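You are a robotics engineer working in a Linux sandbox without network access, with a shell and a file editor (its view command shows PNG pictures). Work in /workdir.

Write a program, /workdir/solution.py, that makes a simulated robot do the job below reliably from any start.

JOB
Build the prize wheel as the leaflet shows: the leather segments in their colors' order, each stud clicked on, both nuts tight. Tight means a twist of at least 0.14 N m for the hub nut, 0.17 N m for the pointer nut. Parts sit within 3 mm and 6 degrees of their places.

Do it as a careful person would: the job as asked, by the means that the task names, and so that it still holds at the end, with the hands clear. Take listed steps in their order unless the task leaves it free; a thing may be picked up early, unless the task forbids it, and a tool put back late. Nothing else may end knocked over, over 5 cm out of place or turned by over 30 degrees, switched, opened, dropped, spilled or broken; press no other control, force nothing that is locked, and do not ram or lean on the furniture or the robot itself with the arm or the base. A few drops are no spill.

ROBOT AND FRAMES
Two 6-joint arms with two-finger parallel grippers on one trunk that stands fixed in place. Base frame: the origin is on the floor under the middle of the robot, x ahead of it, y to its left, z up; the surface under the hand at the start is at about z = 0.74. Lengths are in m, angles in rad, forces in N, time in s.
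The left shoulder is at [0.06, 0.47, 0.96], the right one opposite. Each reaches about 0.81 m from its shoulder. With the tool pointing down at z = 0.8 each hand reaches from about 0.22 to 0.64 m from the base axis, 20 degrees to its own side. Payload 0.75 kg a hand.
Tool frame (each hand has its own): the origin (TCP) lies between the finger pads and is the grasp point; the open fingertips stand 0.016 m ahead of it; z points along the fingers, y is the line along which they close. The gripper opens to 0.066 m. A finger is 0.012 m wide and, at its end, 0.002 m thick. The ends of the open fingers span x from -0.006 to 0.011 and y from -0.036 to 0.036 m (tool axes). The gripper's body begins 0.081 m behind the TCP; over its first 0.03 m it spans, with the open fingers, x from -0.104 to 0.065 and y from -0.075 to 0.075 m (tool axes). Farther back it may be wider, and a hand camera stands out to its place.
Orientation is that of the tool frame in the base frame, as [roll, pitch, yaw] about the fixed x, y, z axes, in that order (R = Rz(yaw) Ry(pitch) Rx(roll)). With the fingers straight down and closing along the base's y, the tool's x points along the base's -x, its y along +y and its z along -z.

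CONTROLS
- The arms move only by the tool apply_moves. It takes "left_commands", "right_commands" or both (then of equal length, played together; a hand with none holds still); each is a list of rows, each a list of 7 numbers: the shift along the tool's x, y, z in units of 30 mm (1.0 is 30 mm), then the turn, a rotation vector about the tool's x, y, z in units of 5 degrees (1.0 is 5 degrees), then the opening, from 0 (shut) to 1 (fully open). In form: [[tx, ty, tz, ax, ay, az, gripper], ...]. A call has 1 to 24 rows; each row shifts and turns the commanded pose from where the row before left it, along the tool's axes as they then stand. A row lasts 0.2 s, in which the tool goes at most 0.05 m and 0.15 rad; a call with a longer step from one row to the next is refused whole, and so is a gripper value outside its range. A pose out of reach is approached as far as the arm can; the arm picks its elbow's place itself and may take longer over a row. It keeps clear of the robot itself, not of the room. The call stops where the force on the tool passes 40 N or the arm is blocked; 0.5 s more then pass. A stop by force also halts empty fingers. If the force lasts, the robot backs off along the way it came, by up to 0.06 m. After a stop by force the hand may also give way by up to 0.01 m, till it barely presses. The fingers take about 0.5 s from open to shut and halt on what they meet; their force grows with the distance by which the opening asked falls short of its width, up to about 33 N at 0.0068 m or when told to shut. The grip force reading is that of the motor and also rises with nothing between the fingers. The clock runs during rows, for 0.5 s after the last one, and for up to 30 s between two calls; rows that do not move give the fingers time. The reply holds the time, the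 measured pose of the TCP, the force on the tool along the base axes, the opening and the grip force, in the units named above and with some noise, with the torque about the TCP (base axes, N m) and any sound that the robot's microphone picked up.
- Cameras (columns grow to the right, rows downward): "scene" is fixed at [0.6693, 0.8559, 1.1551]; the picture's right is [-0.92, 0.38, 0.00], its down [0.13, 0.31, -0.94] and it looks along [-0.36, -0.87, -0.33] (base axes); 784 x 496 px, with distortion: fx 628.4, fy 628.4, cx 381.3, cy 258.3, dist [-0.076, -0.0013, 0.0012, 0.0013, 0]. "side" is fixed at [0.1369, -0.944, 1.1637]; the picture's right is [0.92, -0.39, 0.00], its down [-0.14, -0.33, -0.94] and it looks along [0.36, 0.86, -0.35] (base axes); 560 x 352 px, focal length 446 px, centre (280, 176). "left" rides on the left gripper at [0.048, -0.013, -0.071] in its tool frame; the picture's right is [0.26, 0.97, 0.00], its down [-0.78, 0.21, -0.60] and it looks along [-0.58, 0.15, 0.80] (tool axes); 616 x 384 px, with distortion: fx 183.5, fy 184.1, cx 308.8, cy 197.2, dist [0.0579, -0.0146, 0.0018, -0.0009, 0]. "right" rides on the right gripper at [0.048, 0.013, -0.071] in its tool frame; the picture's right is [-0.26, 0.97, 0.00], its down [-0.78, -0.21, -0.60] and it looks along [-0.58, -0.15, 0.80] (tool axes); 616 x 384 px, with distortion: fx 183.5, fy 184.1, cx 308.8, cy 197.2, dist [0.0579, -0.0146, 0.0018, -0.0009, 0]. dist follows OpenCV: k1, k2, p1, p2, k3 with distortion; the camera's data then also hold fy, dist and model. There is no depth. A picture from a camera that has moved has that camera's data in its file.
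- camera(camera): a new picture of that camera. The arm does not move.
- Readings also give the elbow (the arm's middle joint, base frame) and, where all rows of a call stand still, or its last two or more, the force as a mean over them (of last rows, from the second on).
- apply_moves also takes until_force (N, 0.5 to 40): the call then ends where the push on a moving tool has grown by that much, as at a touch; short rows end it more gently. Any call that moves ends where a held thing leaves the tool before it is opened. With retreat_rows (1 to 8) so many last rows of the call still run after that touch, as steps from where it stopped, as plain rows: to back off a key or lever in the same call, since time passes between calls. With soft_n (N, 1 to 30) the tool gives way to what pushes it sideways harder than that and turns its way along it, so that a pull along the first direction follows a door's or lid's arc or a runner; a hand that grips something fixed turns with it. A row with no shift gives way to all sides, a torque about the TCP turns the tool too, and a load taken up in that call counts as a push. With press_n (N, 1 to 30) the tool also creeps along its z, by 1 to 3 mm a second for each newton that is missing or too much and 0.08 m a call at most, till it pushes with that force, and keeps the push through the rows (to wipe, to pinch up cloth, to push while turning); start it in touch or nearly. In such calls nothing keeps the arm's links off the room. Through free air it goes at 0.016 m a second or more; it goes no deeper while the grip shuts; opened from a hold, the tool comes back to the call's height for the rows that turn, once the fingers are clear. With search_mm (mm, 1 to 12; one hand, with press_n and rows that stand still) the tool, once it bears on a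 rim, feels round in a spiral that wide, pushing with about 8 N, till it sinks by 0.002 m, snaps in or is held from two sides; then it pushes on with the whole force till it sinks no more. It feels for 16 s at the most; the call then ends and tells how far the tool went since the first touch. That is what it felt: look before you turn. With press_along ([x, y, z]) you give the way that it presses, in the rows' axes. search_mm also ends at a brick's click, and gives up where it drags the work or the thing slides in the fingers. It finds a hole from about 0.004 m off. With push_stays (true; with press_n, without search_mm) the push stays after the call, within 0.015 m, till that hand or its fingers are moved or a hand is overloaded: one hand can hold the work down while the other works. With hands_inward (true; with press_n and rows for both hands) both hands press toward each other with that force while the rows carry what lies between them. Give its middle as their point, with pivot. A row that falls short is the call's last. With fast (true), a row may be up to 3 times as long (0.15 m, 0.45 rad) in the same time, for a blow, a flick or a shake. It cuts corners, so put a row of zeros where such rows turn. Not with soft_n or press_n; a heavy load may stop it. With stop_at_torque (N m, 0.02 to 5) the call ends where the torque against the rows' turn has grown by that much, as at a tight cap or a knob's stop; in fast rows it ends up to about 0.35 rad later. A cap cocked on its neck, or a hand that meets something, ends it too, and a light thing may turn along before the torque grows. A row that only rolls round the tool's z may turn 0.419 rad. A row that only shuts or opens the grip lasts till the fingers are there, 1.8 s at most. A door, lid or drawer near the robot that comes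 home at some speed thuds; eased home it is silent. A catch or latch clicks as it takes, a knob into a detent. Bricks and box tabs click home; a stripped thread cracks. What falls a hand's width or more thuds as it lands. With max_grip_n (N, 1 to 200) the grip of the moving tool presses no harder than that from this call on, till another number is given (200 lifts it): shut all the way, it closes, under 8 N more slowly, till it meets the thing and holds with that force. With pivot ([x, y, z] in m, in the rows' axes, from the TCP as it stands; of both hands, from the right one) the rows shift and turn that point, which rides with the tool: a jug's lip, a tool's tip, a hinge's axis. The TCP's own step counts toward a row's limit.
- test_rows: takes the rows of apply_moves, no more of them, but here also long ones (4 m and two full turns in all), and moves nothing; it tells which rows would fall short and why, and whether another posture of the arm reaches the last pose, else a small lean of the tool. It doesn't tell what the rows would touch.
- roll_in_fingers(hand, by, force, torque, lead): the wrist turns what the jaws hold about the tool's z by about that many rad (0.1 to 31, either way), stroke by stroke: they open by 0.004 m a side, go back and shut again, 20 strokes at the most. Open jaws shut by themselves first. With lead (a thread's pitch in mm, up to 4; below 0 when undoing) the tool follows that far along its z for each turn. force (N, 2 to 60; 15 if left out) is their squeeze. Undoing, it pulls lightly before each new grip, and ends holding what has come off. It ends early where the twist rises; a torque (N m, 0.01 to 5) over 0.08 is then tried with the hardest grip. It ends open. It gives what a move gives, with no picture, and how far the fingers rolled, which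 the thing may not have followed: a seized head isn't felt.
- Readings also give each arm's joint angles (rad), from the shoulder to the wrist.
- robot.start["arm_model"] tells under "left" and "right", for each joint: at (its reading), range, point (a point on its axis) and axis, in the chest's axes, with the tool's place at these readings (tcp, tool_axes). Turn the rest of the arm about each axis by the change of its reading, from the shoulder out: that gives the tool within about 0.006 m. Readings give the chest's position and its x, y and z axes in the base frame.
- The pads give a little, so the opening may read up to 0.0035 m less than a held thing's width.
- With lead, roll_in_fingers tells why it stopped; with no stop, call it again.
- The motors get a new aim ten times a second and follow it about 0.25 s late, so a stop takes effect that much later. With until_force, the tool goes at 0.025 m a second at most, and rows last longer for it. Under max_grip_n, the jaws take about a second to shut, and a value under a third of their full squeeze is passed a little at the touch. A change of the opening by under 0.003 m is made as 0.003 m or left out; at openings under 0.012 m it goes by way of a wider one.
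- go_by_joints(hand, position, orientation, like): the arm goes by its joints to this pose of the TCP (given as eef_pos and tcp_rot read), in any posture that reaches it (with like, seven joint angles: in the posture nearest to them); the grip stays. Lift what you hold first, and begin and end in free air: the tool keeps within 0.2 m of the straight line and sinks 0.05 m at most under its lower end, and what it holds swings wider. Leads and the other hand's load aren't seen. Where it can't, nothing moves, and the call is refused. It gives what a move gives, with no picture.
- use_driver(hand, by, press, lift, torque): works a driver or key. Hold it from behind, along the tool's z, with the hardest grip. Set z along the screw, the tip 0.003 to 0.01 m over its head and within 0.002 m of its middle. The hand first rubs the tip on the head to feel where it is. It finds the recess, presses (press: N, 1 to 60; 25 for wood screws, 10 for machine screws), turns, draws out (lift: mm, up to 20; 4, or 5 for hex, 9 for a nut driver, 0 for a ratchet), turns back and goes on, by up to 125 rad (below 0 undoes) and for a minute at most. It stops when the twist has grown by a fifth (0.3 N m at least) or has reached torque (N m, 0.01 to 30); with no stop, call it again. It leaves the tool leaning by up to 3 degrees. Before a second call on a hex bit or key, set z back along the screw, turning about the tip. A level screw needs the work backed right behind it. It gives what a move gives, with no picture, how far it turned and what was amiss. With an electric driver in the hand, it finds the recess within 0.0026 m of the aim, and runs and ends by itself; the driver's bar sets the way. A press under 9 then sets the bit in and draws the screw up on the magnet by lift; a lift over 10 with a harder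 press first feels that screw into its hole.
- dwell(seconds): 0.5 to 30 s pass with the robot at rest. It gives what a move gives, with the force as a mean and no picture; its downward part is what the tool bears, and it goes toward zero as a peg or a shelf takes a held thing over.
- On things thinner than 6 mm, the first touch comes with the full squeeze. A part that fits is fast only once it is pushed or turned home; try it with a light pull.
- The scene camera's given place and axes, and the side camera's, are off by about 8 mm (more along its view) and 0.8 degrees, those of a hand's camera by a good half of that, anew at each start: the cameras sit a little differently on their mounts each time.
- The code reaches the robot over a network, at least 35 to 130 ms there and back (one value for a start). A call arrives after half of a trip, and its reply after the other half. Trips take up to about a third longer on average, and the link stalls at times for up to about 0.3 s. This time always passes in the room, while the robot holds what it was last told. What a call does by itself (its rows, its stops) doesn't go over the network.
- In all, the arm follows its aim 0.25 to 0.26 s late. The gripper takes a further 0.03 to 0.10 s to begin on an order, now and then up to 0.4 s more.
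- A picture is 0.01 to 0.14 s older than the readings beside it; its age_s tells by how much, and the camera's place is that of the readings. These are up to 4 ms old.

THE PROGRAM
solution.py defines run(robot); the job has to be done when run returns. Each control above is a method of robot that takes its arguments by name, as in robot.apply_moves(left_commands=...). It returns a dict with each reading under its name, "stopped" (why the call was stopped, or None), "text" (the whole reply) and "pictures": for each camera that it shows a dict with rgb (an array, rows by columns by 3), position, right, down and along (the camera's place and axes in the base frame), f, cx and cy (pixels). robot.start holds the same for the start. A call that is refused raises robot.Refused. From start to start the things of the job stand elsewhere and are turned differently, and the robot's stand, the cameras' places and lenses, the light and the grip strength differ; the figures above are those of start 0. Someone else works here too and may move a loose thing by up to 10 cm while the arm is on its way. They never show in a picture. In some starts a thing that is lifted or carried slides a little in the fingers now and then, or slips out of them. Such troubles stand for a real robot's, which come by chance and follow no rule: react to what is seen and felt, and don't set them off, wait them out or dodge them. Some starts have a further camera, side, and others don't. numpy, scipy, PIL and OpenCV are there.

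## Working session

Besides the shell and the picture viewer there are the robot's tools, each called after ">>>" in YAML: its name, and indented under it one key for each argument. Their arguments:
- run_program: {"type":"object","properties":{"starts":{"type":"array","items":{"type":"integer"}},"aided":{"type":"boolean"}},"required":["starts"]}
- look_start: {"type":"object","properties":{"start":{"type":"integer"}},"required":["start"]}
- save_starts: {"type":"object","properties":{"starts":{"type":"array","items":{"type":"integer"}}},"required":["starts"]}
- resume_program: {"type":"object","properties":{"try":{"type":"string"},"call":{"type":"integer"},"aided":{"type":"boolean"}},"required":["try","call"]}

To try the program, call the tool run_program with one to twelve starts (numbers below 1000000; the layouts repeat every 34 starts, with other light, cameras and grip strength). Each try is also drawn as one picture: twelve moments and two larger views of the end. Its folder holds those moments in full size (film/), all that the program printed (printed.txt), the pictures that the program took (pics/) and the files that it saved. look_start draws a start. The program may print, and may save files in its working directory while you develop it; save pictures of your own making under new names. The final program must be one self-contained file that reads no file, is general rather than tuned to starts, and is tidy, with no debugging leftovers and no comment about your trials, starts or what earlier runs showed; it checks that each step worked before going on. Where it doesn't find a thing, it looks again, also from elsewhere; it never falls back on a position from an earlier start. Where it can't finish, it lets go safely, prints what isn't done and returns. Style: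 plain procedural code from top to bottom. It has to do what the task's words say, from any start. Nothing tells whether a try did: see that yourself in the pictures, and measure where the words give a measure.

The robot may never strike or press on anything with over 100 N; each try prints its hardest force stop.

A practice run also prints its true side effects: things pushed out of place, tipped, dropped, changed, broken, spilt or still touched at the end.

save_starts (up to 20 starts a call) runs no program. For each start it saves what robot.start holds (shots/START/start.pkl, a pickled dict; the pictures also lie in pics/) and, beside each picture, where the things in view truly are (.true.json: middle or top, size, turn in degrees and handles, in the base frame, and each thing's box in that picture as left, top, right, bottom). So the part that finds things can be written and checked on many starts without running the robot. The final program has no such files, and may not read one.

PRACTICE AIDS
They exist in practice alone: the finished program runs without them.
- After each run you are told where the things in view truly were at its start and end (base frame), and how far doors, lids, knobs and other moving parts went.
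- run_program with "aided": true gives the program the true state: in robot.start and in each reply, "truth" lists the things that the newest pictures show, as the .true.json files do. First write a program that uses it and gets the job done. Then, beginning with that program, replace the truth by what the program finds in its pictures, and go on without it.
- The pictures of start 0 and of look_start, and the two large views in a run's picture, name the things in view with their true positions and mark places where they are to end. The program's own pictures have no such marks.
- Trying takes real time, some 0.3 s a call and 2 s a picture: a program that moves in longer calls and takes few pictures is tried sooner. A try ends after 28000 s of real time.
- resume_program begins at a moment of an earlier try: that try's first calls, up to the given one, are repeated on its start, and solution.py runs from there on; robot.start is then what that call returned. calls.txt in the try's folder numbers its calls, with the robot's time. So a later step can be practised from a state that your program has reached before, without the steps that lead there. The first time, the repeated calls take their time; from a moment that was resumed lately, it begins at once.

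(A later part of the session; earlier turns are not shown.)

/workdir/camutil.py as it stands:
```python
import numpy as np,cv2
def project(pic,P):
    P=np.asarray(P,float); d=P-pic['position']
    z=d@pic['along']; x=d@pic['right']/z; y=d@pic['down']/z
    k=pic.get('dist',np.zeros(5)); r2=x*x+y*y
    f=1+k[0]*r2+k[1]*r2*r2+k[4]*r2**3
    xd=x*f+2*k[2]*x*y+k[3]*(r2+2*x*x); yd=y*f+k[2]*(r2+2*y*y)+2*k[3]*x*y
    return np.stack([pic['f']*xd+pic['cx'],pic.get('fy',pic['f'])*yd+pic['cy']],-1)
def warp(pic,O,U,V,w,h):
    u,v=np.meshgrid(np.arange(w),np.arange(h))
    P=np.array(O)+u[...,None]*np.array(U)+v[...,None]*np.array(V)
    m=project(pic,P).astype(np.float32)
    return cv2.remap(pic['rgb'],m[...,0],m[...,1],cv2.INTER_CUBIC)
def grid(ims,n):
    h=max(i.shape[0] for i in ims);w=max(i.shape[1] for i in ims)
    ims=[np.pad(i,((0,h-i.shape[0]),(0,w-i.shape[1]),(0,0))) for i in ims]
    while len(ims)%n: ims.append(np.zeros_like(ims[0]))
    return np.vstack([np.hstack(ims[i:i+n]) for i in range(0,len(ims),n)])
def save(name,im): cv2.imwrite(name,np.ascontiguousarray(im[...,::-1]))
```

```bash
cd /workdir && ls && wc -l src/*.py hooks.py dev.py && cat src/a_geometry.py src/b_arms.py
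```

```text
an1.py
ba.py
ba1.pkl
ba_35.pkl
ba_45.pkl
ba_51.pkl
ba_52.pkl
ba_54.pkl
ba_55.pkl
ba_57.pkl
ba_64.pkl
build.sh
camutil.py
colours.pkl
colours.py
colours2.py
colours3.py
dev.py
exp.py
fing.py
fingviews.pkl
fit2.py
fitfinger.py
fitfinger2.py
geo.py
hooks.py
lib0.py
mos.py
pics
reg.py
reg2.py
runs
shots
showtruth.py
solution.py
src
start0
t1.py
t2.py
t3.py
v
  197 src/a_geometry.py
  151 src/b_arms.py
  153 src/c_edges.py
  179 src/d_search.py
   86 src/e_survey.py
  177 src/f_motion.py
  113 src/g_plan.py
   52 hooks.py
   28 dev.py
 1136 total
"""Builds the prize wheel with two arms, guided by the two hand cameras.

A Kalman filter holds the places of all parts together with the errors of both arms. Every picture
refines it by fitting the parts' edges. Lengths are in metres, except that shapes are written in mm.
"""
import itertools

import cv2
import numpy as np
from scipy.spatial import ConvexHull
from scipy.spatial.transform import Rotation

MM = 0.001
DEG = np.pi / 180
X, Y, Z = np.eye(3)


class Record:
    """Named values."""

    def __init__(self, **values):
        self.__dict__.update(values)


class Trouble(Exception):
    """A step did not work out."""


# ---------------------------------------------------------------- poses (4 x 4 matrices)

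def pose(position=(0, 0, 0), rotation=np.eye(3)):
    result = np.eye(4)
    result[:3, :3], result[:3, 3] = rotation, position
    return result


def spin(vector):
    return cv2.Rodrigues(np.asarray(vector, float))[0]


def spin_vector(rotation):
    return Rotation.from_matrix(rotation).as_rotvec()


def inverse(frame):
    return pose(-frame[:3, 3] @ frame[:3, :3], frame[:3, :3].T)


def carry(frame, points):
    return np.asarray(points) @ frame[:3, :3].T + frame[:3, 3]


def nudge(frame, step):
    """The frame shifted and turned by six numbers in its own axes."""
    return frame @ pose(step[:3], spin(step[3:]))


def gap(start, end):
    """The six numbers that nudge one frame onto another."""
    between = inverse(start) @ end
    return np.r_[between[:3, 3], spin_vector(between[:3, :3])]


def adjoint(frame):
    """Maps a small nudge of a frame to the same motion in the axes the frame is given in."""
    result = np.kron(np.eye(2), frame[:3, :3])
    result[:3, 3:] = np.cross(frame[:3, 3], frame[:3, :3].T).T
    return result


def raised(frame, height):
    return pose(height * Z) @ frame


def heading(vector):
    return np.arctan2(vector[1], vector[0])


def wrap(angle, period=2 * np.pi):
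    return (angle + period / 2) % period - period / 2


def lean(frame):
    """The angle between a frame's z and the vertical."""
    return np.arccos(np.clip(frame[2, 2], -1, 1))


def norm(vector):
    return np.linalg.norm(vector, axis=-1)


# ---------------------------------------------------------------- shapes (mm)

def circle(radius, corners=24, x=0.0):
    angles = np.arange(corners) * 2 * np.pi / corners
    return np.c_[x + radius * np.cos(angles), radius * np.sin(angles)]


def mirrored(half):
    return np.array(list(half) + [(x, -y) for x, y in reversed(half)], float)


def square(half, x=0.0):
    return mirrored([(x + half, half), (x - half, half)])


def rounded(outline, radius):
    points = []
    for before, corner, after in zip(np.roll(outline, 1, 0), outline, np.roll(outline, -1, 0)):
        first = heading(corner - before)
        bend = wrap(heading(after - corner) - first)
        centre = corner + spin(first * Z)[:2, :2] @ [-radius * np.tan(bend / 2), radius]
        points += [centre + radius * np.array([np.sin(a), -np.cos(a)]) for a in first + np.linspace(0, bend, 6)]
    return np.array(points)


def level(outline, height):
    return np.c_[outline, np.full(len(outline), height)]


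def prism(outline, bottom, top):
    return np.vstack([level(outline, bottom), level(outline, top)])


def lathed(profile, corners=24):
    return np.vstack([level(circle(radius, corners), height) for radius, height in profile])


def solid(pieces, holes=(), width=0.0, symmetry=0):
    """A shape made of convex pieces, with the rims of its holes as further edges.

    width is the width at which it is gripped, symmetry the number of like turns (0 if round).
    """
    hulls, ends, normals, sharp = [], [], [], []
    for points in pieces:
        points = np.asarray(points, float) * MM
        hull = ConvexHull(points)
        middle = (points.min(0) + points.max(0)) / 2
        hulls.append(Record(points=points[hull.vertices], planes=np.unique(hull.equations.round(7), axis=0),
                            middle=middle, radius=norm(points - middle).max()))
        for face, neighbours in enumerate(hull.neighbors):
            for corner, other in enumerate(neighbours):
                pair = hull.equations[[face, other], :3]
                if other > face and pair[0] @ pair[1] < 0.99999:
                    ends.append(points[np.delete(hull.simplices[face], corner)])
                    normals.append(pair)
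                    sharp.append(pair[0] @ pair[1] < 0.6)
    for rim in holes:
        for edge in zip(rim * MM, np.roll(rim, 1, 0) * MM):
            ends.append(edge)
            normals.append([Z if rim[0, 2] > 0 else -Z] * 2)
            sharp.append(True)
    points = np.vstack([hull.points for hull in hulls])
    middle = (points.min(0) + points.max(0)) / 2
    return Record(hulls=hulls, ends=np.array(ends), normals=np.array(normals), sharp=np.array(sharp), points=points,
                  middle=middle, radius=norm(points - middle).max(), height=points[:, 2].max(),
                  width=width * MM, symmetry=symmetry)


def bored(outline, height, hole, width, symmetry):
    return solid([prism(outline, 0, height)], [level(hole, height), level(hole, 0)], width, symmetry)


TABLE, MAT = 0.740, 0.752
MAT_SIZE = np.array([0.33, 0.84])
PIN_CIRCLE, POINTER_PIN = 66.3 * MM, 125.4 * MM
SEGMENT_ARC = [(91 * np.cos(a) - 66.3, 91 * np.sin(a)) for a in np.linspace(2, 28.1, 7) * DEG]
SHAPES = {
    'mat': solid([prism(mirrored([(165, 420), (-165, 420)]), 0, 12)], symmetry=2),
    'plinth': solid([prism(rounded(mirrored([(150, 25), (59.6, 95), (-95, 95)]), 19.7), 0, 19),
                     prism(circle(4.8, 12), 19, 79.2), prism(circle(2.1, 8), 79.2, 85.2),
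                     prism(square(3.65, 125.4), 19, 87.3), prism(circle(2.1, 8, 125.4), 87.3, 96)], symmetry=1),
    'bush': bored(circle(19, 36), 16, circle(5.2), 38, 0),
    'disc': solid([prism(circle(93, 72), 0, 7.5), prism(circle(12.7), 7.5, 34)]
                  + [prism(circle(2.85, 10, 66.3), 7.5, 30) @ spin(k * 60 * DEG * Z) for k in range(6)]
                  + [prism(mirrored([(89.2, 1), (42.6, 1)]), 7.5, 11.8) @ spin((k * 60 + 30) * DEG * Z)
                     for k in range(6)], [level(circle(5.3), 34)], 26, 6),
    'segment': bored(mirrored(SEGMENT_ARC + [(-31.3, 16.8)]), 14, circle(3.1, 16), 56, 1),
    'stud': solid([lathed([(7.5, 0), (7.5, 10), (6.9, 12.3), (5.3, 14.2), (2.9, 15.5), (0.5, 16)], 20)],
                  [level(circle(3.1, 12), 0)], 15),
    'cover': bored(circle(26, 36), 18, circle(5.5), 52, 0),
    'hub nut': solid([lathed([(8, 0), (8, 7)], 16), lathed([(15, 7), (15, 18), (11, 22), (4, 24)])], width=30),
    'post': bored(square(11), 60, square(4), 22, 4),
    'arrow': bored(mirrored([(58.7, 0.3), (29.7, 12), (-11.3, 11.55)]), 10, square(4), 23.5, 1),
    'pointer nut': solid([lathed([(7, 0), (7, 7)], 16), lathed([(12, 7), (12, 17)])], [level(circle(3), 17)], 24),
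}


# One finger in the tool's axes, with y counted outward from its pad.
BLADE = np.array([(-1.2, 0.1, 16), (8.9, 0.1, 16), (-1.2, 2.1, 16), (8.9, 2.1, 16),
                  (-27.1, 7.2, -57), (12, 7.2, -57), (-27.1, 11.8, -57), (25, 28.7, -57)])
KNUCKLE = np.array([(x + 17.5, y, z - 49.7) for x, z in circle(10.5, 10) for y in (7, 27)])
FINGER_ROOT = np.array([(x, y, z) for x, z in ((-28, -57), (24, -57), (-32, -81), (36, -81)) for y in (7, 28)])
CUBE = np.array(list(itertools.product((-1, 1), repeat=3)))
FINGER = solid([(piece[:, None] + 0.9 * CUBE).reshape(-1, 3) for piece in (BLADE, KNUCKLE, FINGER_ROOT)])
BODY = np.array([(x, y, z) for x in (-104, 65) for y in (-75, 75) for z in (-81, -130)])
GRIPPER_CORNERS = np.vstack([BODY, [(x, y, 16) for x in (-2, 9) for y in (-36, 36)]]) * MM


# ---------------------------------------------------------------- the arms' kinematics

SIDES = {'left': -1, 'right': 1}
LINKS = np.array([np.hypot(0.0595, 0.3), 0.3, 0.1997])
KINK = np.arctan2(0.0595, 0.3)
JOINT_RANGE = np.array([[-1.5, -1.7, 0.75, -1.4, 0.25, -2.85], [1.9, 1.15, 2.9, 1.4, 2.05, 2.85]])


def chain(side, joints, links=LINKS):
    """The tool's pose from the shoulder, and the motions that its joints and link lengths cause."""
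    frame, motions, stretches = np.eye(4), [], []
    for axis, angle, link in ((side * Z, joints[0], None), (Y, joints[1] + KINK, 0), (Y, joints[2] - KINK, 1),
                              (side * Z, joints[3], None), (Y, joints[4], None), (side * Z, joints[5], 2)):
        motions.append(adjoint(frame)[:, 3:] @ axis)
        frame = frame @ pose(rotation=spin(axis * angle))
        if link is not None:
            stretches.append(np.r_[frame[:3, 2], 0, 0, 0])
            frame = frame @ pose(links[link] * Z)
    return frame, np.array(motions + stretches).T


def joints_for(side, tool, links=LINKS):
    """The joint angles that put the tool at a pose from the shoulder, with the elbow up."""
    wrist = tool[:3, 3] - links[2] * tool[:3, 2]
    bend = np.arccos(np.clip((wrist @ wrist - links[:2] @ links[:2]) / (2 * links[0] * links[1]), -1, 1))
    upper = np.arctan2(norm(wrist[:2]), wrist[2]) - heading(links[:2] @ [[1, 0], [np.cos(bend), np.sin(bend)]])
    rest = (spin(heading(wrist) * Z) @ spin((upper + bend) * Y)).T @ tool[:3, :3]
    return np.array([side * heading(wrist), upper - KINK, bend + KINK, side * heading(rest[:2, 2]),
                     np.arccos(np.clip(rest[2, 2], -1, 1)), side * np.arctan2(rest[2, 1], -rest[2, 0])])


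def tool_axes(yaw, tilt=0.0, toward=None):
    """The tool pointing down with its camera looking along yaw, its tip then swung toward a heading."""
    toward = yaw if toward is None else toward
    return spin(tilt * np.array([np.sin(toward), -np.cos(toward), 0])) @ spin(yaw * Z) @ np.diag([-1.0, 1, -1])


# ---------------------------------------------------------------- the estimate of arms and things

WOBBLE = np.r_[[0.4 * MM] * 3, [0.0025] * 3]
world = Record()


def tool_reading(reply, name):
    return pose(reply[name + '_eef_pos'], Rotation.from_euler('xyz', reply[name + '_tcp_rot']).as_matrix())


def camera_reading(picture):
    axes = Rotation.from_matrix(np.c_[picture['right'], picture['down'], picture['along']])
    return pose(picture['position'], axes.as_matrix())


def begin_estimate(start):
    world.nodes, world.things, world.hands = [], {}, {}
    world.covariance = np.zeros((0, 0))
    for name, side in SIDES.items():
        shoulder = pose([0.06, -0.47 * side, 0.96])
        base = add_node(None, shoulder, np.r_[4 * MM, 3 * MM, 3 * MM, 0.005, 0.005, 0.003])
        hand = add_node(base, np.eye(4), np.r_[[0.012] * 3, [0.04] * 3, [3 * MM] * 3])
        hand.name, hand.side, hand.shoulder, hand.errors, hand.held = name, side, shoulder, np.zeros(9), None
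        hand.wobble = add_node(hand, np.eye(4), WOBBLE)
        hand.mount = inverse(tool_reading(start, name)) @ camera_reading(start['pictures'][name])
        hand.camera = add_node(hand.wobble, hand.mount, np.r_[[4 * MM] * 3, [0.008] * 3])
        hand.opening, hand.mat_tone = start[name + '_grip_width'], np.array([4.95, -0.04, -0.08])
        set_joints(hand, joints_for(side, inverse(shoulder) @ tool_reading(start, name)))
        world.hands[name] = hand


def add_node(parent, local, doubt):
    """A frame that rides on its parent, with its own errors in the filter."""
    size = len(world.covariance)
    node = Record(parent=parent, local=local, slot=slice(size, size + len(doubt)), errors=None)
    world.covariance = np.pad(world.covariance, (0, len(doubt)))
    world.nodes.append(node)
    forget(node, doubt)
    return node


def forget(node, doubt):
    world.covariance[node.slot] = world.covariance[:, node.slot] = 0
    loosen(node, doubt)


def loosen(node, doubt):
    world.covariance[node.slot, node.slot] += np.diag(np.square(doubt))


def place(node):
    return np.eye(4) if node is None else place(node.parent) @ node.local


def sway(node):
    """How the filter's errors move a node, in base axes."""
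    if node is None:
        return np.zeros((6, len(world.covariance)))
    result = sway(node.parent)
    if node.errors is None:
        result[:, node.slot] = adjoint(place(node))
    else:
        result[:, node.slot] = adjoint(place(node.parent)) @ node.motions
    return result


def relative_sway(node, other):
    """How the filter's errors nudge a node as seen from another."""
    return adjoint(inverse(place(node))) @ (sway(node) - sway(other))


def pose_arm(hand):
    hand.local, hand.motions = chain(hand.side, hand.joints + hand.errors[:6], LINKS + hand.errors[6:])


def set_joints(hand, joints):
    hand.joints = joints
    hand.wobble.local = np.eye(4)
    forget(hand.wobble, WOBBLE)
    pose_arm(hand)


def correct(rows, misses):
    """The filter's update from measurements that are scaled to a noise of one."""
    spread = world.covariance @ rows.T
    gain = np.linalg.solve(rows @ spread + np.eye(len(rows)), spread.T).T
    world.covariance -= gain @ spread.T
    world.covariance = (world.covariance + world.covariance.T) / 2
    change = gain @ misses
    for node in world.nodes:
        if node.errors is None:
            node.local = nudge(node.local, change[node.slot])
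        else:
            node.errors += change[node.slot]
            pose_arm(node)


def hang(node, parent):
    """From now on the node rides on another parent."""
    change = np.eye(len(world.covariance))
    change[node.slot] = relative_sway(node, parent)
    world.covariance = change @ world.covariance @ change.T
    node.local, node.parent = inverse(place(parent)) @ place(node), parent


def put_thing(name, kind, frame, covariance):
    """Enters a thing into the estimate, or starts anew with it."""
    thing = world.things.setdefault(name, world.things.get(name) or add_node(None, frame, np.zeros(6)))
    thing.name, thing.kind, thing.shape, thing.parent, thing.local = name, kind, SHAPES[kind], None, frame
    forget(thing, np.zeros(6))
    world.covariance[thing.slot, thing.slot] = covariance
    return thing
```

```bash
cd /workdir && cat src/c_edges.py src/d_search.py
```

```text
# ---------------------------------------------------------------- fitting shapes to pictures

def make_view(hand, picture):
    """A picture without its distortion, with the arm's state when it was taken."""
    lens = np.array([[picture['f'], 0, picture['cx']], [0, picture.get('fy', picture['f']), picture['cy']], [0, 0, 1]])
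    maps = cv2.initUndistortRectifyMap(lens, np.asarray(picture.get('dist', np.zeros(5)), float), None, lens,
                                       picture['rgb'].shape[1::-1], cv2.CV_32FC1)
    rgb = cv2.remap(picture['rgb'].astype(np.float32), *maps, cv2.INTER_CUBIC, borderMode=cv2.BORDER_REPLICATE)
    inside = cv2.remap(np.ones(rgb.shape[:2], np.uint8), *maps, cv2.INTER_NEAREST)
    tool = inverse(hand.shoulder) @ camera_reading(picture) @ inverse(hand.mount)
    return Record(hand=hand, joints=joints_for(hand.side, tool), opening=hand.opening, lens=lens,
                  rgb=cv2.GaussianBlur(rgb, (0, 0), 0.5), inside=cv2.erode(inside, np.ones((5, 5)), borderValue=0) > 0,
                  colours=None)


def enter(view):
    """Puts the arm of the estimate where it was for a view."""
    set_joints(view.hand, view.joints)
    view.hand.opening = view.opening


def project(view, points):
    """The pixels of points that are given in the camera's axes."""
    return (points / np.maximum(points[..., 2:], 1e-3)) @ view.lens[:2].T


def finger_frames(tool, opening):
    return [tool @ pose(side * opening / 2 * Y, np.diag([1, side, 1])) for side in (1, -1)]


def blockers(view, skip=()):
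    """The fingers and all known things, as shapes and frames in the camera's axes."""
    to_camera = inverse(place(view.hand.camera))
    found = [(FINGER, frame) for frame in finger_frames(inverse(view.hand.camera.local), view.opening)]
    return found + [(thing.shape, to_camera @ place(thing)) for thing in world.things.values() if thing not in skip]


def near_rays(eye, rays, ball):
    along = np.clip(rays @ (ball.middle - eye) / np.square(rays).sum(1), 0, 1)
    return norm(eye + along[:, None] * rays - ball.middle) < ball.radius + 3 * MM


def hidden(points, bodies, margin):
    """Which points the bodies, grown by a margin, hide from the camera."""
    result = np.zeros(len(points), bool)
    for shape, frame in bodies:
        eye, rays = -frame[:3, 3] @ frame[:3, :3], points @ frame[:3, :3]
        if not near_rays(eye, rays, shape).any():
            continue
        for hull in shape.hulls:
            near = near_rays(eye, rays, hull)
            slope = rays[near] @ hull.planes[:, :3].T + 1e-12
            reach = (margin - hull.planes[:, 3] - hull.planes[:, :3] @ eye) / slope
            result[near] |= np.where(slope < 0, reach, 0).max(1) < np.where(slope > 0, reach, 1).min(1).clip(max=0.995)
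    return result


def visible_edges(view, shape, frame, others):
    """Points along the edges of a shape that the view shows, and the edges' directions."""
    eye = -frame[:3, 3] @ frame[:3, :3]
    facing = np.einsum('ej,ekj->ek', eye - shape.ends[:, 0], shape.normals) > 0
    ends = shape.ends[(facing[:, 0] != facing[:, 1]) | (facing[:, 0] & shape.sharp)]
    span = ends[:, 1] - ends[:, 0]
    lengths = norm(np.cross(span, ends[:, 0] - eye)) / norm(ends - eye).prod(1) * view.lens[0, 0]
    totals = np.cumsum(lengths)
    stations = np.arange(0.5, totals[-1], max(1.5, totals[-1] / 600))
    edge = np.searchsorted(totals, stations)
    points = ends[edge, 1] - span[edge] * ((totals[edge] - stations) / lengths[edge])[:, None]
    seen = carry(frame, points)
    column, row = np.clip(project(view, seen).round(), 0, np.array(view.inside.shape[::-1]) - 1).astype(int).T
    keep = view.inside[row, column] & (seen[:, 2] > 0.02)
    own = ~hidden(seen, [(shape, frame)], -0.15 * MM)
    keep &= own
    keep[keep] = ~hidden(seen[keep], others, 0.0)
    return points[keep], span[edge][keep], keep.sum() / max(own.sum(), 1)


def find_edges(view, pixels, across, reach):
    """How far along `across` the picture has an edge near each pixel, and how strong it is."""
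    steps = np.arange(-reach - 1, reach + 1.01, 0.5)
    line = pixels[:, None] + steps[:, None] * across[:, None]
    along = (across @ [[0, 1], [-1, 0]])[:, None]
    profile = sum(cv2.remap(view.rgb, (line + shift * along).astype(np.float32), None, cv2.INTER_CUBIC,
                            borderMode=cv2.BORDER_REPLICATE) for shift in (-0.8, 0, 0.8)) / 3
    slope = norm(profile[:, 2:] - profile[:, :-2])
    before, here, after = slope[:, :-2], slope[:, 1:-1], slope[:, 2:]
    merit = ((here >= before) & (here > after)) * np.minimum(here, 40) * np.exp(-1.5 * (steps[2:-2] / reach) ** 2)
    best = np.arange(len(pixels)), merit.argmax(1)
    bend = np.minimum(before[best] - 2 * here[best] + after[best], -1e-6)
    offset = np.clip(0.25 * (before[best] - after[best]) / bend, -0.5, 0.5)
    return steps[2:-2][best[1]] + offset, here[best] * (merit[best] > 0)


def fit_shape(view, shape, frame, expected, doubt, others, reaches):
    """Moves a shape, given in the camera's axes, onto the picture's edges; doubt is expected's covariance."""
    stiffness = np.linalg.inv(doubt + 1e-12 * np.eye(6))
    for reach in reaches:
        points, spans, shown = visible_edges(view, shape, frame, others)
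        if len(points) < 10:
            return None
        seen = carry(frame, points)
        pixels = project(view, seen)
        tangents = project(view, carry(frame, points + 1e-3 * spans)) - pixels
        across = tangents @ [[0, 1], [-1, 0]] / (norm(tangents)[:, None] + 1e-12)
        offsets, strengths = find_edges(view, pixels, across, reach)
        pull = (across @ view.lens[:2] - (across * pixels).sum(1)[:, None] * Z) / seen[:, 2:] @ frame[:3, :3]
        rows, step = np.c_[pull, np.cross(points, pull)], np.zeros(6)
        for _ in range(4):
            weights = np.minimum(strengths / 20, 1) ** 2 / (1 + ((offsets - rows @ step) / (0.35 * reach)) ** 2)
            weights *= 1 / (0.3 * reach) ** 2 / (3 + len(points) / 40)
            step = np.linalg.solve(rows.T @ (rows * weights[:, None]) + stiffness,
                                   rows.T @ (weights * offsets) + stiffness @ gap(frame, expected))
        frame, offsets = nudge(frame, step), offsets - rows @ step
    packed = np.linalg.qr(np.c_[rows, offsets] * np.sqrt(weights)[:, None], mode='r')[:6]
    score = np.mean(np.minimum(strengths / 12, 1) / (1 + (offsets / 0.8) ** 4))
    return Record(frame=frame, rows=packed[:, :6], misses=packed[:, 6], score=score, shown=shown, count=len(points))


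def absorb(view, thing, sighting):
    """Lets the filter learn from a fitted shape, unless it contradicts what is known."""
    camera = view.hand.camera
    expected = inverse(place(camera)) @ place(thing)
    period = 2 * np.pi / thing.shape.symmetry if thing.shape.symmetry else 1e-3
    turn = pose(rotation=spin(round(heading((inverse(sighting.frame) @ expected)[:, 0]) / period) * period * Z))
    rows = sighting.rows @ adjoint(turn) @ relative_sway(thing, camera)
    misses = sighting.misses - sighting.rows @ adjoint(turn) @ gap(sighting.frame @ turn, expected)
    surprise = misses @ np.linalg.solve(rows @ world.covariance @ rows.T + np.eye(6), misses)
    if surprise < 60:
        correct(rows, misses)
    return surprise < 60


def track(view, thing, tries=1):
    """Fits a known thing where it is expected. Tells whether the view bears it out, or None if it can't tell."""
    expected = inverse(place(view.hand.camera)) @ place(thing)
    rows = relative_sway(thing, view.hand.camera)
    doubt = rows @ world.covariance @ rows.T
    others = blockers(view, [thing])
    points, _, shown = visible_edges(view, thing.shape, expected, others)
    if len(points) < 15 or shown < 0.3 and len(points) < 80:
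        return None
    sizes, axes = np.linalg.eigh(doubt)
    steps = (axes * np.sqrt(sizes.clip(0))).T[::-1]
    pixels = project(view, carry(expected, points))
    moves = [np.percentile(norm(project(view, carry(nudge(expected, step), points)) - pixels), 80) for step in steps]
    reaches = [reach for reach in (9, 6, 4) if reach < 2.5 * norm(moves)] + [3, 2, 1.5]
    starts = [expected] + [nudge(expected, way * steps[k]) for k in np.argsort(moves)[::-1] for way in (1.5, -1.5)]
    fits = [fit_shape(view, thing.shape, start, expected, doubt, others, reaches) for start in starts[:tries]]
    best = max(filter(None, fits), key=lambda fit: fit.score, default=None)
    thing.score = best.score if best else 0
    return bool(best and best.score > 0.55 and absorb(view, thing, best))


# ---------------------------------------------------------------- finding parts by their colour

# Brightness, red over green and green over blue, as logarithms relative to the mat: mean and Cholesky factor.
COLOURS = {
    'mat': ((-0.01, 0.00, 0.00), (0.097, -0.001, 0.015, 0.001, -0.001, 0.015)),
    'wood': ((0.03, 0.29, 0.48), (0.171, -0.032, 0.035, -0.047, 0.049, 0.054)),
    'slate': ((-0.57, -0.04, 0.04), (0.362, 0.035, 0.033, 0.023, -0.001, 0.021)),
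    'brown': ((-0.51, 0.39, 0.41), (0.318, -0.008, 0.070, -0.002, 0.106, 0.058)),
    'silver': ((-0.01, 0.09, 0.07), (0.482, -0.006, 0.068, 0.028, 0.027, 0.033)),
    'brass': ((-0.54, 0.29, 0.59), (0.416, -0.052, 0.126, -0.100, 0.247, 0.101)),
    'orange': ((-0.33, 0.73, 0.57), (0.383, -0.065, 0.113, -0.042, 0.174, 0.087)),
    'red': ((-0.72, 1.09, 0.12), (0.390, -0.131, 0.205, 0.019, 0.021, 0.036)),
    'green': ((-0.64, -0.38, 0.45), (0.387, 0.083, 0.103, -0.031, -0.071, 0.041)),
    'black': ((-1.10, 0.14, 0.08), (0.442, 0.003, 0.045, 0.027, 0.021, 0.036)),
    'yellow': ((-0.40, 0.36, 1.24), (0.294, -0.013, 0.028, -0.130, 0.173, 0.203)),
    'blue': ((-0.53, -0.23, -0.34), (0.341, 0.064, 0.088, 0.043, 0.066, 0.034)),
    'cream': ((0.16, 0.17, 0.28), (0.311, -0.008, 0.036, -0.001, 0.017, 0.025)),
}


def colour_map(view):
    """The name of each pixel's colour."""
    if view.colours is None:
        tones = np.log(cv2.GaussianBlur(view.rgb, (0, 0), 0.6).clip(0) + 8) @ np.float32(
            [[1 / 3, 1, 0], [1 / 3, -1, 1], [1 / 3, 0, -1]])
        bluish = tones[(abs(tones[..., 1] + 0.035) < 0.06) & (abs(tones[..., 2] + 0.09) < 0.055) & view.inside]
        bluish = bluish[bluish[:, 0] > 4.4]
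        if len(bluish) > 1500:
            view.hand.mat_tone = np.median(bluish[bluish[:, 0] > np.percentile(bluish[:, 0], 80) - 0.2], 0)
        tones -= np.float32(view.hand.mat_tone)
        glaring = view.rgb[..., 0] > 245
        tones[glaring, 0] = 0.2
        tones[glaring, 1] = np.maximum(tones[glaring, 1], 0.6 * tones[glaring, 2])
        costs = []
        for mean, spread in COLOURS.values():
            factor = np.zeros((3, 3), np.float32)
            factor[np.tril_indices(3)] = spread
            scaled = (tones - np.float32(mean)) @ np.linalg.inv(factor).T
            costs.append(np.einsum('ijk,ijk->ij', scaled, scaled) / 2 + np.log(factor.diagonal()).sum())
        view.colours = np.argmin(costs, 0).astype(np.uint8)
    return view.colours


def paint(view, shape, frame, canvas, corner=(0, 0)):
    """Fills a shape's silhouette into a part of the picture."""
    for hull in shape.hulls:
        seen = carry(frame, hull.points)
        if seen[:, 2].max() > 0.01:
            pixels = (project(view, seen) - corner).clip(-8000, 8000)
            cv2.fillConvexPoly(canvas, cv2.convexHull((pixels * 4).astype(np.int32)), 1, cv2.LINE_8, 2)
    return canvas


def spot(view, pixels, height):
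    """Where the rays of pixels meet a level plane, and how deep in the picture that is."""
    camera = place(view.hand.camera)
    rays = (pixels - view.lens[:2, 2]) / view.lens.diagonal()[:2] @ camera[:3, :2].T + camera[:3, 2]
    depth = (height - camera[2, 3]) / np.minimum(rays[..., 2], -1e-3)
    return camera[:3, 3] + depth[..., None] * rays, depth


def pixel_grid(view):
    return np.dstack(np.indices(view.inside.shape, np.float32)[::-1])


def disk(size):
    return cv2.getStructuringElement(cv2.MORPH_ELLIPSE, (size, size))


def on_mat(points, margin=0.0):
    """Whether points lie over the mat, at least a margin inside its edge."""
    return (abs(carry(inverse(place(world.things['mat'])), points)[..., :2]) < MAT_SIZE / 2 - margin).all(-1)


def floor_height(point):
    return MAT if 'mat' not in world.things or on_mat(point) else TABLE


def in_work_area(points):
    """Leaves out the floor beyond the table and the leaflet."""
    inside = (points[..., 0] > 0.17) & (points[..., 0] < 0.82) & (abs(points[..., 1]) < 0.78)
    if 'mat' in world.things:
        offset = points - place(world.things['mat'])[:3, 3]
        inside &= (offset[..., 0] < MAT_SIZE[0] / 2 + 0.015) | (abs(offset[..., 1]) > 0.25)
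    return inside


def stances(kind, tumbled):
    """The ways in which a part may rest, as rotations."""
    symmetry = SHAPES[kind].symmetry
    yaws = np.arange(0, 360 / symmetry, 15) * DEG if symmetry else [0]
    found = [spin(yaw * Z) for yaw in yaws]
    if tumbled:
        found += [spin(yaw * Z) @ spin(90 * DEG * Y) for yaw in np.arange(0, 360, 22.5) * DEG] + [spin(np.pi * X)]
    return found


def rested(shape, rotation, point):
    """The pose of a shape that lies with its middle over a point."""
    position = point - rotation @ shape.middle
    position[2] = floor_height(point) - (shape.points @ rotation[2]).min()
    return pose(position, rotation)


def resting_doubt(shape, frame):
    """The covariance of a part's pose that its resting on the mat or the table leaves."""
    outline = carry(frame, shape.points)
    if 'mat' not in world.things:
        height, tilt = 5 * MM, 0.03
    elif on_mat(carry(frame, shape.middle), 6 * MM) or not on_mat(outline, -4 * MM).any():
        height, tilt = 0.3 * MM, 0.003
    else:
        height, tilt = 6 * MM, 0.15
    axes = adjoint(inverse(frame) @ pose(carry(frame, shape.middle)))
    return axes @ np.diag(np.square([0.03, 0.03, height, tilt, tilt, 0.4])) @ axes.T


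def cover_blob(view, shape, rotation, point, blob, free, corner):
    """Slides a shape's silhouette onto a patch of colour. Gives how well they agree, and the pose."""
    to_camera = inverse(place(view.hand.camera))
    for _ in range(4):
        frame = rested(shape, rotation, point)
        full = paint(view, shape, to_camera @ frame, np.zeros_like(blob), corner)
        size = 2 * int(2 + 0.15 * np.sqrt(np.count_nonzero(full))) + 1
        near = cv2.dilate(full, np.ones((size, size))) & blob
        own, other = cv2.moments(full & free), cv2.moments(near)
        if min(own['m00'], other['m00']) < 12:
            return 0.0, frame
        centres = np.array([[m['m10'] / m['m00'], m['m01'] / m['m00']] for m in (own, other)]) + corner
        point = point + np.diff(spot(view, centres, carry(frame, shape.middle)[2])[0], axis=0)[0]
    shared = np.count_nonzero(full & near)
    return shared / (own['m00'] + other['m00'] - shared), frame


def search(view, kind, colour, skip=(), tumbled=False, around=None):
    """The sightings of a kind of part that the view holds, apart from things that are known."""
    shape, camera = SHAPES[kind], place(view.hand.camera)
    others = blockers(view, list(skip) + [world.things.get('mat')])
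    taken = (~view.inside).astype(np.uint8)
    for body in others:
        paint(view, *body, taken)
    free = 1 - cv2.dilate(taken, disk(3))
    ground, depth = spot(view, pixel_grid(view), MAT + shape.height / 2)
    blob = (colour_map(view) == list(COLOURS).index(colour)).astype(np.uint8)
    blob = cv2.morphologyEx(cv2.morphologyEx(blob, cv2.MORPH_OPEN, np.ones((2, 2))), cv2.MORPH_CLOSE, disk(5)) & free
    scale = view.lens[0, 0] / depth
    thickness = cv2.distanceTransform(blob, cv2.DIST_L2, 5) / scale
    cores = (thickness > 0.28 * np.ptp(shape.points, axis=0)[:2].min()) & in_work_area(ground)
    cores &= norm(ground - camera[:3, 3]) < 1.7 * (camera[2, 3] - MAT)
    if around is not None:
        cores &= norm(ground[..., :2] - around[0][:2]) < around[1]
    count, labels, stats, _ = cv2.connectedComponentsWithStats(cores.astype(np.uint8))
    found = []
    for label in range(1, count):
        left, top, wide, high, _ = stats[label]
        rows, columns = np.nonzero(labels[top:top + high, left:left + wide] == label)
        deepest = thickness[top + rows, left + columns].argmax()
        row, column = top + rows[deepest], left + columns[deepest]
        if thickness[row, column] > 1.5 * shape.radius:
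            continue
        span = int(3 * shape.radius * scale[row, column])
        corner = np.maximum([column - span, row - span], 0)
        window = np.s_[corner[1]:row + span, corner[0]:column + span]
        covers = [cover_blob(view, shape, rotation, ground[row, column], blob[window], free[window], corner)
                  for rotation in stances(kind, tumbled)]
        for overlap, frame in sorted(covers, key=lambda cover: -cover[0])[:4]:
            if overlap > 0.5:
                start, resting = inverse(camera) @ frame, resting_doubt(shape, frame)
                rows = adjoint(inverse(frame)) @ sway(view.hand.camera)
                reaches = [r for r in (12, 9, 6, 4) if r < 0.3 * shape.radius * scale[row, column]] + [3, 2, 2, 1.5]
                fit = fit_shape(view, shape, start, start, resting + rows @ world.covariance @ rows.T, others, reaches)
                if fit and fit.shown > 0.4:
                    fit.view, fit.overlap, fit.rest, fit.label = view, overlap, frame, label
                    fit.point = carry(camera @ fit.frame, shape.middle)
                    fit.merit = fit.score + 0.5 * overlap + 0.2 * fit.shown
                    found.append(fit)
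    return sorted(found, key=lambda fit: -fit.merit)
```

```bash
cd /workdir && cat src/e_survey.py src/f_motion.py
```

```text
SEGMENTS = ('blue', 'cream', 'red', 'green', 'black', 'yellow')
STUDS = tuple(f'stud {number}' for number in range(1, 7))
PARTS = {'plinth': ('plinth', 'slate'), 'disc': ('disc', 'brown'), **{name: ('segment', name) for name in SEGMENTS},
         'cover': ('cover', 'silver'), 'bush': ('bush', 'silver'), 'arrow': ('arrow', 'orange'),
         'post': ('post', 'brown'), 'hub nut': ('hub nut', 'black'), 'pointer nut': ('pointer nut', 'brass'),
         **{name: ('stud', 'brass') for name in STUDS}}


def find_camera_mount(views):
    """Learns how a camera sits on its gripper from the fingers in its pictures."""
    view = Record(**vars(views[0]))
    view.rgb = np.percentile([other.rgb for other in views], 75, axis=0).astype(np.float32)
    camera, sides = view.hand.camera, finger_frames(np.eye(4), view.opening)
    blades = solid([carry(side, BLADE * MM) / MM for side in sides])
    blades.sharp[:] = False
    for reaches in ((24, 18, 12, 9, 6, 4), (4, 3, 2, 1.5)):
        tool = inverse(camera.local)
        rows = relative_sway(view.hand.wobble, camera)
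        roots = [(solid([KNUCKLE * [1.1, 1, 1], FINGER_ROOT]), tool @ side) for side in sides]
        if reaches[0] > 4:
            fit = Record(frame=tool)
        fit = fit_shape(view, blades, fit.frame, tool, rows @ world.covariance @ rows.T, roots, reaches)
    if fit.score > 0.6:
        correct(0.5 * fit.rows @ rows, 0.5 * (fit.misses - fit.rows @ gap(fit.frame, tool)))
    return fit.score


def find_mat(views):
    cell, seen = 4 * MM, np.zeros((250, 400), np.uint8)
    for view in views:
        enter(view)
        ground = spot(view, pixel_grid(view), MAT)[0]
        blue = cv2.erode(((colour_map(view) == 0) & view.inside).astype(np.uint8), disk(3)) > 0
        near = norm(ground - place(view.hand.camera)[:3, 3]) < 0.45
        cells = ((ground[blue & near & in_work_area(ground), :2] + [0, 0.8]) / cell).astype(int)
        seen[cells[:, 0], cells[:, 1]] = 1
    seen = cv2.morphologyEx(cv2.morphologyEx(seen, cv2.MORPH_CLOSE, disk(3)), cv2.MORPH_OPEN, disk(5))
    if not seen.any():
        raise Trouble('the mat is not to be seen')
    corners = (cv2.boxPoints(cv2.minAreaRect(cv2.findNonZero(seen)))[:, ::-1] + 0.5) * cell - [0, 0.8]
    short = min(corners[1] - corners[0], corners[2] - corners[1], key=norm)
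    mat = put_thing('mat', 'mat', pose([*corners.mean(0), TABLE], spin(wrap(heading(short), np.pi) * Z)),
                    np.diag(np.square([5 * MM, 5 * MM, 0.1 * MM, 1e-4, 1e-4, 0.01])))
    for view in views:
        enter(view)
        track(view, mat)


def find_part(name, views, tumbled=False, around=None, skip=()):
    """Searches views for a part and enters it where it shows best. Tells whether it was found."""
    kind, colour = PARTS[name]
    skip = [world.things.get(name), *skip]
    found = []
    for view in views:
        enter(view)
        best_of_patch = {fit.label: fit for fit in reversed(search(view, kind, colour, skip, tumbled, around))}
        found += [fit for fit in best_of_patch.values() if fit.score > 0.6]
    groups = [sorted((fit for fit in found if norm(fit.point - first.point) < doubt_of_place(first)),
                     key=lambda fit: -fit.merit) for first in found]
    group = max(groups, key=lambda fits: fits[0].merit + 0.1 * (fits[1].merit if fits[1:] else 0), default=None)
    if group is None or group[0].merit < 1.2:
        return False
    thing = put_thing(name, kind, group[0].rest, resting_doubt(SHAPES[kind], group[0].rest))
    for fit in group:
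        if fit.merit > 1.2:
            enter(fit.view)
            absorb(fit.view, thing, fit)
    return True


def doubt_of_place(fit):
    return 0.012 if 'mat' in world.things else 0.05


def study(views):
    """Works out the arms' errors, the mat and all parts from a round of pictures."""
    for hand in world.hands.values():
        find_camera_mount([view for view in views if view.hand is hand])
    for name, (kind, _) in PARTS.items():
        if kind not in ('stud', 'hub nut', 'pointer nut'):
            find_part(name, views)
    find_mat(views)
    for name, (kind, _) in PARTS.items():
        find_part(name, views, tumbled=kind == 'stud')


# ---------------------------------------------------------------- moving an arm

FULL_OPENING = 0.066
TRAVEL_HEIGHT = 0.878
JOINT_PLAY = np.array([4, 8, 6, 2, 3, 4]) * 1e-3


def begin_motion(robot):
    world.robot = robot
    for hand in world.hands.values():
        hand.command, hand.lag, hand.slack, hand.grip = hand.joints, np.zeros(6), np.zeros(6), 1.0


def joints_at(hand, tool):
    """The joint readings at which the tool truly has a pose."""
    return joints_for(hand.side, inverse(place(hand.parent)) @ tool, LINKS + hand.errors[6:]) - hand.errors[:6]


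def tool_at(hand, joints):
    return place(hand.parent) @ chain(hand.side, joints + hand.errors[:6], LINKS + hand.errors[6:])[0]


def reachable(hand, tool, stretch=0.0):
    joints = joints_at(hand, tool)
    return (joints > JOINT_RANGE[0] - stretch * (np.arange(6) == 2)).all() and (joints < JOINT_RANGE[1]).all()


def take_reply(hand, reply):
    hand.opening, hand.reply = reply[hand.name + '_grip_width'], reply
    set_joints(hand, joints_for(hand.side, inverse(hand.shoulder) @ tool_reading(reply, hand.name)))


def lose_command(hand):
    """After a call that ended by itself, the arm's aim is about where the arm is."""
    hand.command, hand.slack = hand.joints - hand.lag, np.zeros(6)


def drive(hand, path, touching=False, **options):
    """Sends the arm's aim through a list of joint angles, and learns how the arm lags behind it."""
    rows = []
    for joints in path:
        start, frame = hand.command, chain(hand.side, hand.command)[0]
        whole = gap(frame, chain(hand.side, joints)[0])
        count = int(max(norm(whole[:3]) / 0.04, norm(whole[3:]) / 0.13, abs(joints - start).max() / 0.16)) + 1
        for share in np.arange(1, count + 1) / count:
            before, frame = frame, chain(hand.side, start + share * (joints - start))[0]
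            rows.append([*(gap(before, frame) / np.repeat([0.03, 5 * DEG], 3)).tolist(), float(hand.grip)])
        hand.command, hand.slack = joints, np.clip(hand.slack + (joints - start) / JOINT_PLAY, -1, 1)
    for first in range(0, len(rows), 24):
        take_reply(hand, world.robot.apply_moves(**{hand.name + '_commands': rows[first:first + 24]}, **options))
        if hand.reply['stopped']:
            lose_command(hand)
            return False
    if not touching:
        hand.lag = hand.joints - hand.command + JOINT_PLAY * hand.slack
    return True


def aims(hand, path):
    """The aims that make the joints follow a path in spite of their sag and friction."""
    result, before, slack = [], hand.joints, hand.slack
    for joints in path:
        slack = np.where(abs(joints - before) > 5e-4, np.sign(joints - before), slack)
        result.append(joints - hand.lag + JOINT_PLAY * slack)
        before = joints
    return result


def line(hand, start, goal, spacing=0.02):
    """Joint angles along a straight move of the tool."""
    step = gap(start, goal)
    count = int(max(norm(step[:3]) / spacing, norm(step[3:]) / 0.1)) + 1
    return [joints_at(hand, nudge(start, step * share)) for share in np.arange(1, count + 1) / count]


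def follow(hand, path, **options):
    if not drive(hand, aims(hand, path), **options):
        raise Trouble(f'the {hand.name} arm was stopped: {hand.reply["stopped"]}')


def glide(hand, goal, spacing=0.02, **options):
    follow(hand, line(hand, place(hand), goal, spacing), **options)


def settle(hand, goal, tolerance=1 * MM, point=(0, 0, 0.011), tries=8):
    """Corrects the arm until a point of the tool is where the goal has it, above all sideways."""
    for _ in range(tries):
        tool = place(hand)
        miss = carry(goal, point) - carry(tool, point)
        if norm(gap(tool, goal)[3:]) > 1.2 * DEG:
            glide(hand, goal)
        elif norm(miss * [1, 1, 0.5]) > tolerance:
            motions = adjoint(place(hand.parent)) @ hand.motions[:, :3]
            pulls = motions[:3] + np.cross(motions[3:].T, carry(tool, point)).T
            step = np.linalg.solve(pulls.T @ pulls + 1e-3 * np.eye(3), pulls.T @ miss)
            follow(hand, [hand.joints + np.r_[step, 0, 0, 0]])
        else:
            return True
    return False


def set_grip(hand, opening, **options):
    """Opens or shuts the fingers on the spot."""
    hand.grip = min(opening / FULL_OPENING, 1.0)
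    follow(hand, [], **options)
    take_reply(hand, world.robot.apply_moves(**{hand.name + '_commands': [[0] * 6 + [float(hand.grip)]]}, **options))


def lowest(hand, tool):
    """How far down the gripper and its load reach."""
    points = [carry(tool, GRIPPER_CORNERS)]
    if hand.held:
        points.append(carry(tool @ inverse(place(hand)) @ place(hand.held), hand.held.shape.points))
    return np.vstack(points)[:, 2].min()


def aloft(hand, tool, height=TRAVEL_HEIGHT):
    """The pose raised over all parts, and drawn toward the shoulder if it is too far out there."""
    tool = raised(tool, max(0.0, height - lowest(hand, tool)))
    inward = (hand.shoulder - tool)[:3, 3] * [1, 1, 0]
    while joints_at(hand, tool)[2] < JOINT_RANGE[0, 2] - 0.15 and norm(tool[:2, 3] - hand.shoulder[:2, 3]) > 0.3:
        tool = pose(0.005 * inward) @ tool
    return tool


def travel(hand, goal):
    """Takes the tool up, over everything and down to a goal, with the other arm out of the way."""
    for other in world.hands.values():
        if other is not hand and norm(place(other)[:3, 3] - rest_pose(other)[:3, 3]) > 0.05:
            sweep(other, rest_pose(other))
    sweep(hand, goal)


def sweep(hand, goal):
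    start, end = aloft(hand, place(hand)), aloft(hand, goal)
    path = line(hand, place(hand), start, 0.035)
    twists = joints_at(hand, start)[5], joints_at(hand, end)[5]
    wrists = [carry(frame, -LINKS[2] * Z) for frame in (start, end)]
    count = int(max(norm(wrists[1] - wrists[0]) / 0.07, abs(twists[1] - twists[0]) / 0.25, 2)) + 1
    for share in np.arange(1, count + 1) / count:
        axis = (1 - share) * start[:3, 2] + share * end[:3, 2]
        axes = tool_axes(0, np.arctan2(norm(axis[:2]), -axis[2]), heading(axis))
        joints = joints_at(hand, pose((1 - share) * wrists[0] + share * wrists[1] + LINKS[2] * axes[:, 2], axes))
        joints[5] = (1 - share) * twists[0] + share * twists[1]
        path.append(joints_at(hand, aloft(hand, tool_at(hand, joints))))
    follow(hand, path + path[-1:] + line(hand, end, goal, 0.03))


def rest_pose(hand):
    return pose([0.28, -0.5 * hand.side, 0.98], tool_axes(0))


def snap(hand):
    view = make_view(hand, world.robot.camera(camera=hand.name)['pictures'][hand.name])
    enter(view)
    return view


def outward(hand, point):
    return heading(np.asarray(point) - hand.shoulder[:3, 3])


def survey():
    """Pictures of the whole work area from both hands."""
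    views = []
    for hand in world.hands.values():
        hand.grip = 1.0
        for x, y, z in ((0.29, 0.1, 0.96), (0.37, 0.06, 0.97), (0.46, 0.14, 0.96), (0.56, 0.4, 0.95),
                        (0.45, 0.44, 0.96), (0.31, 0.42, 0.96)):
            point = np.array([x, -hand.side * y - 0.05, z])
            goals = (pose(point, tool_axes(15 * DEG * hand.side, tilt * DEG, outward(hand, point)))
                     for tilt in range(0, 45, 4))
            travel(hand, next(goal for goal in goals if reachable(hand, goal)))
            views.append(snap(hand))
    return views
```

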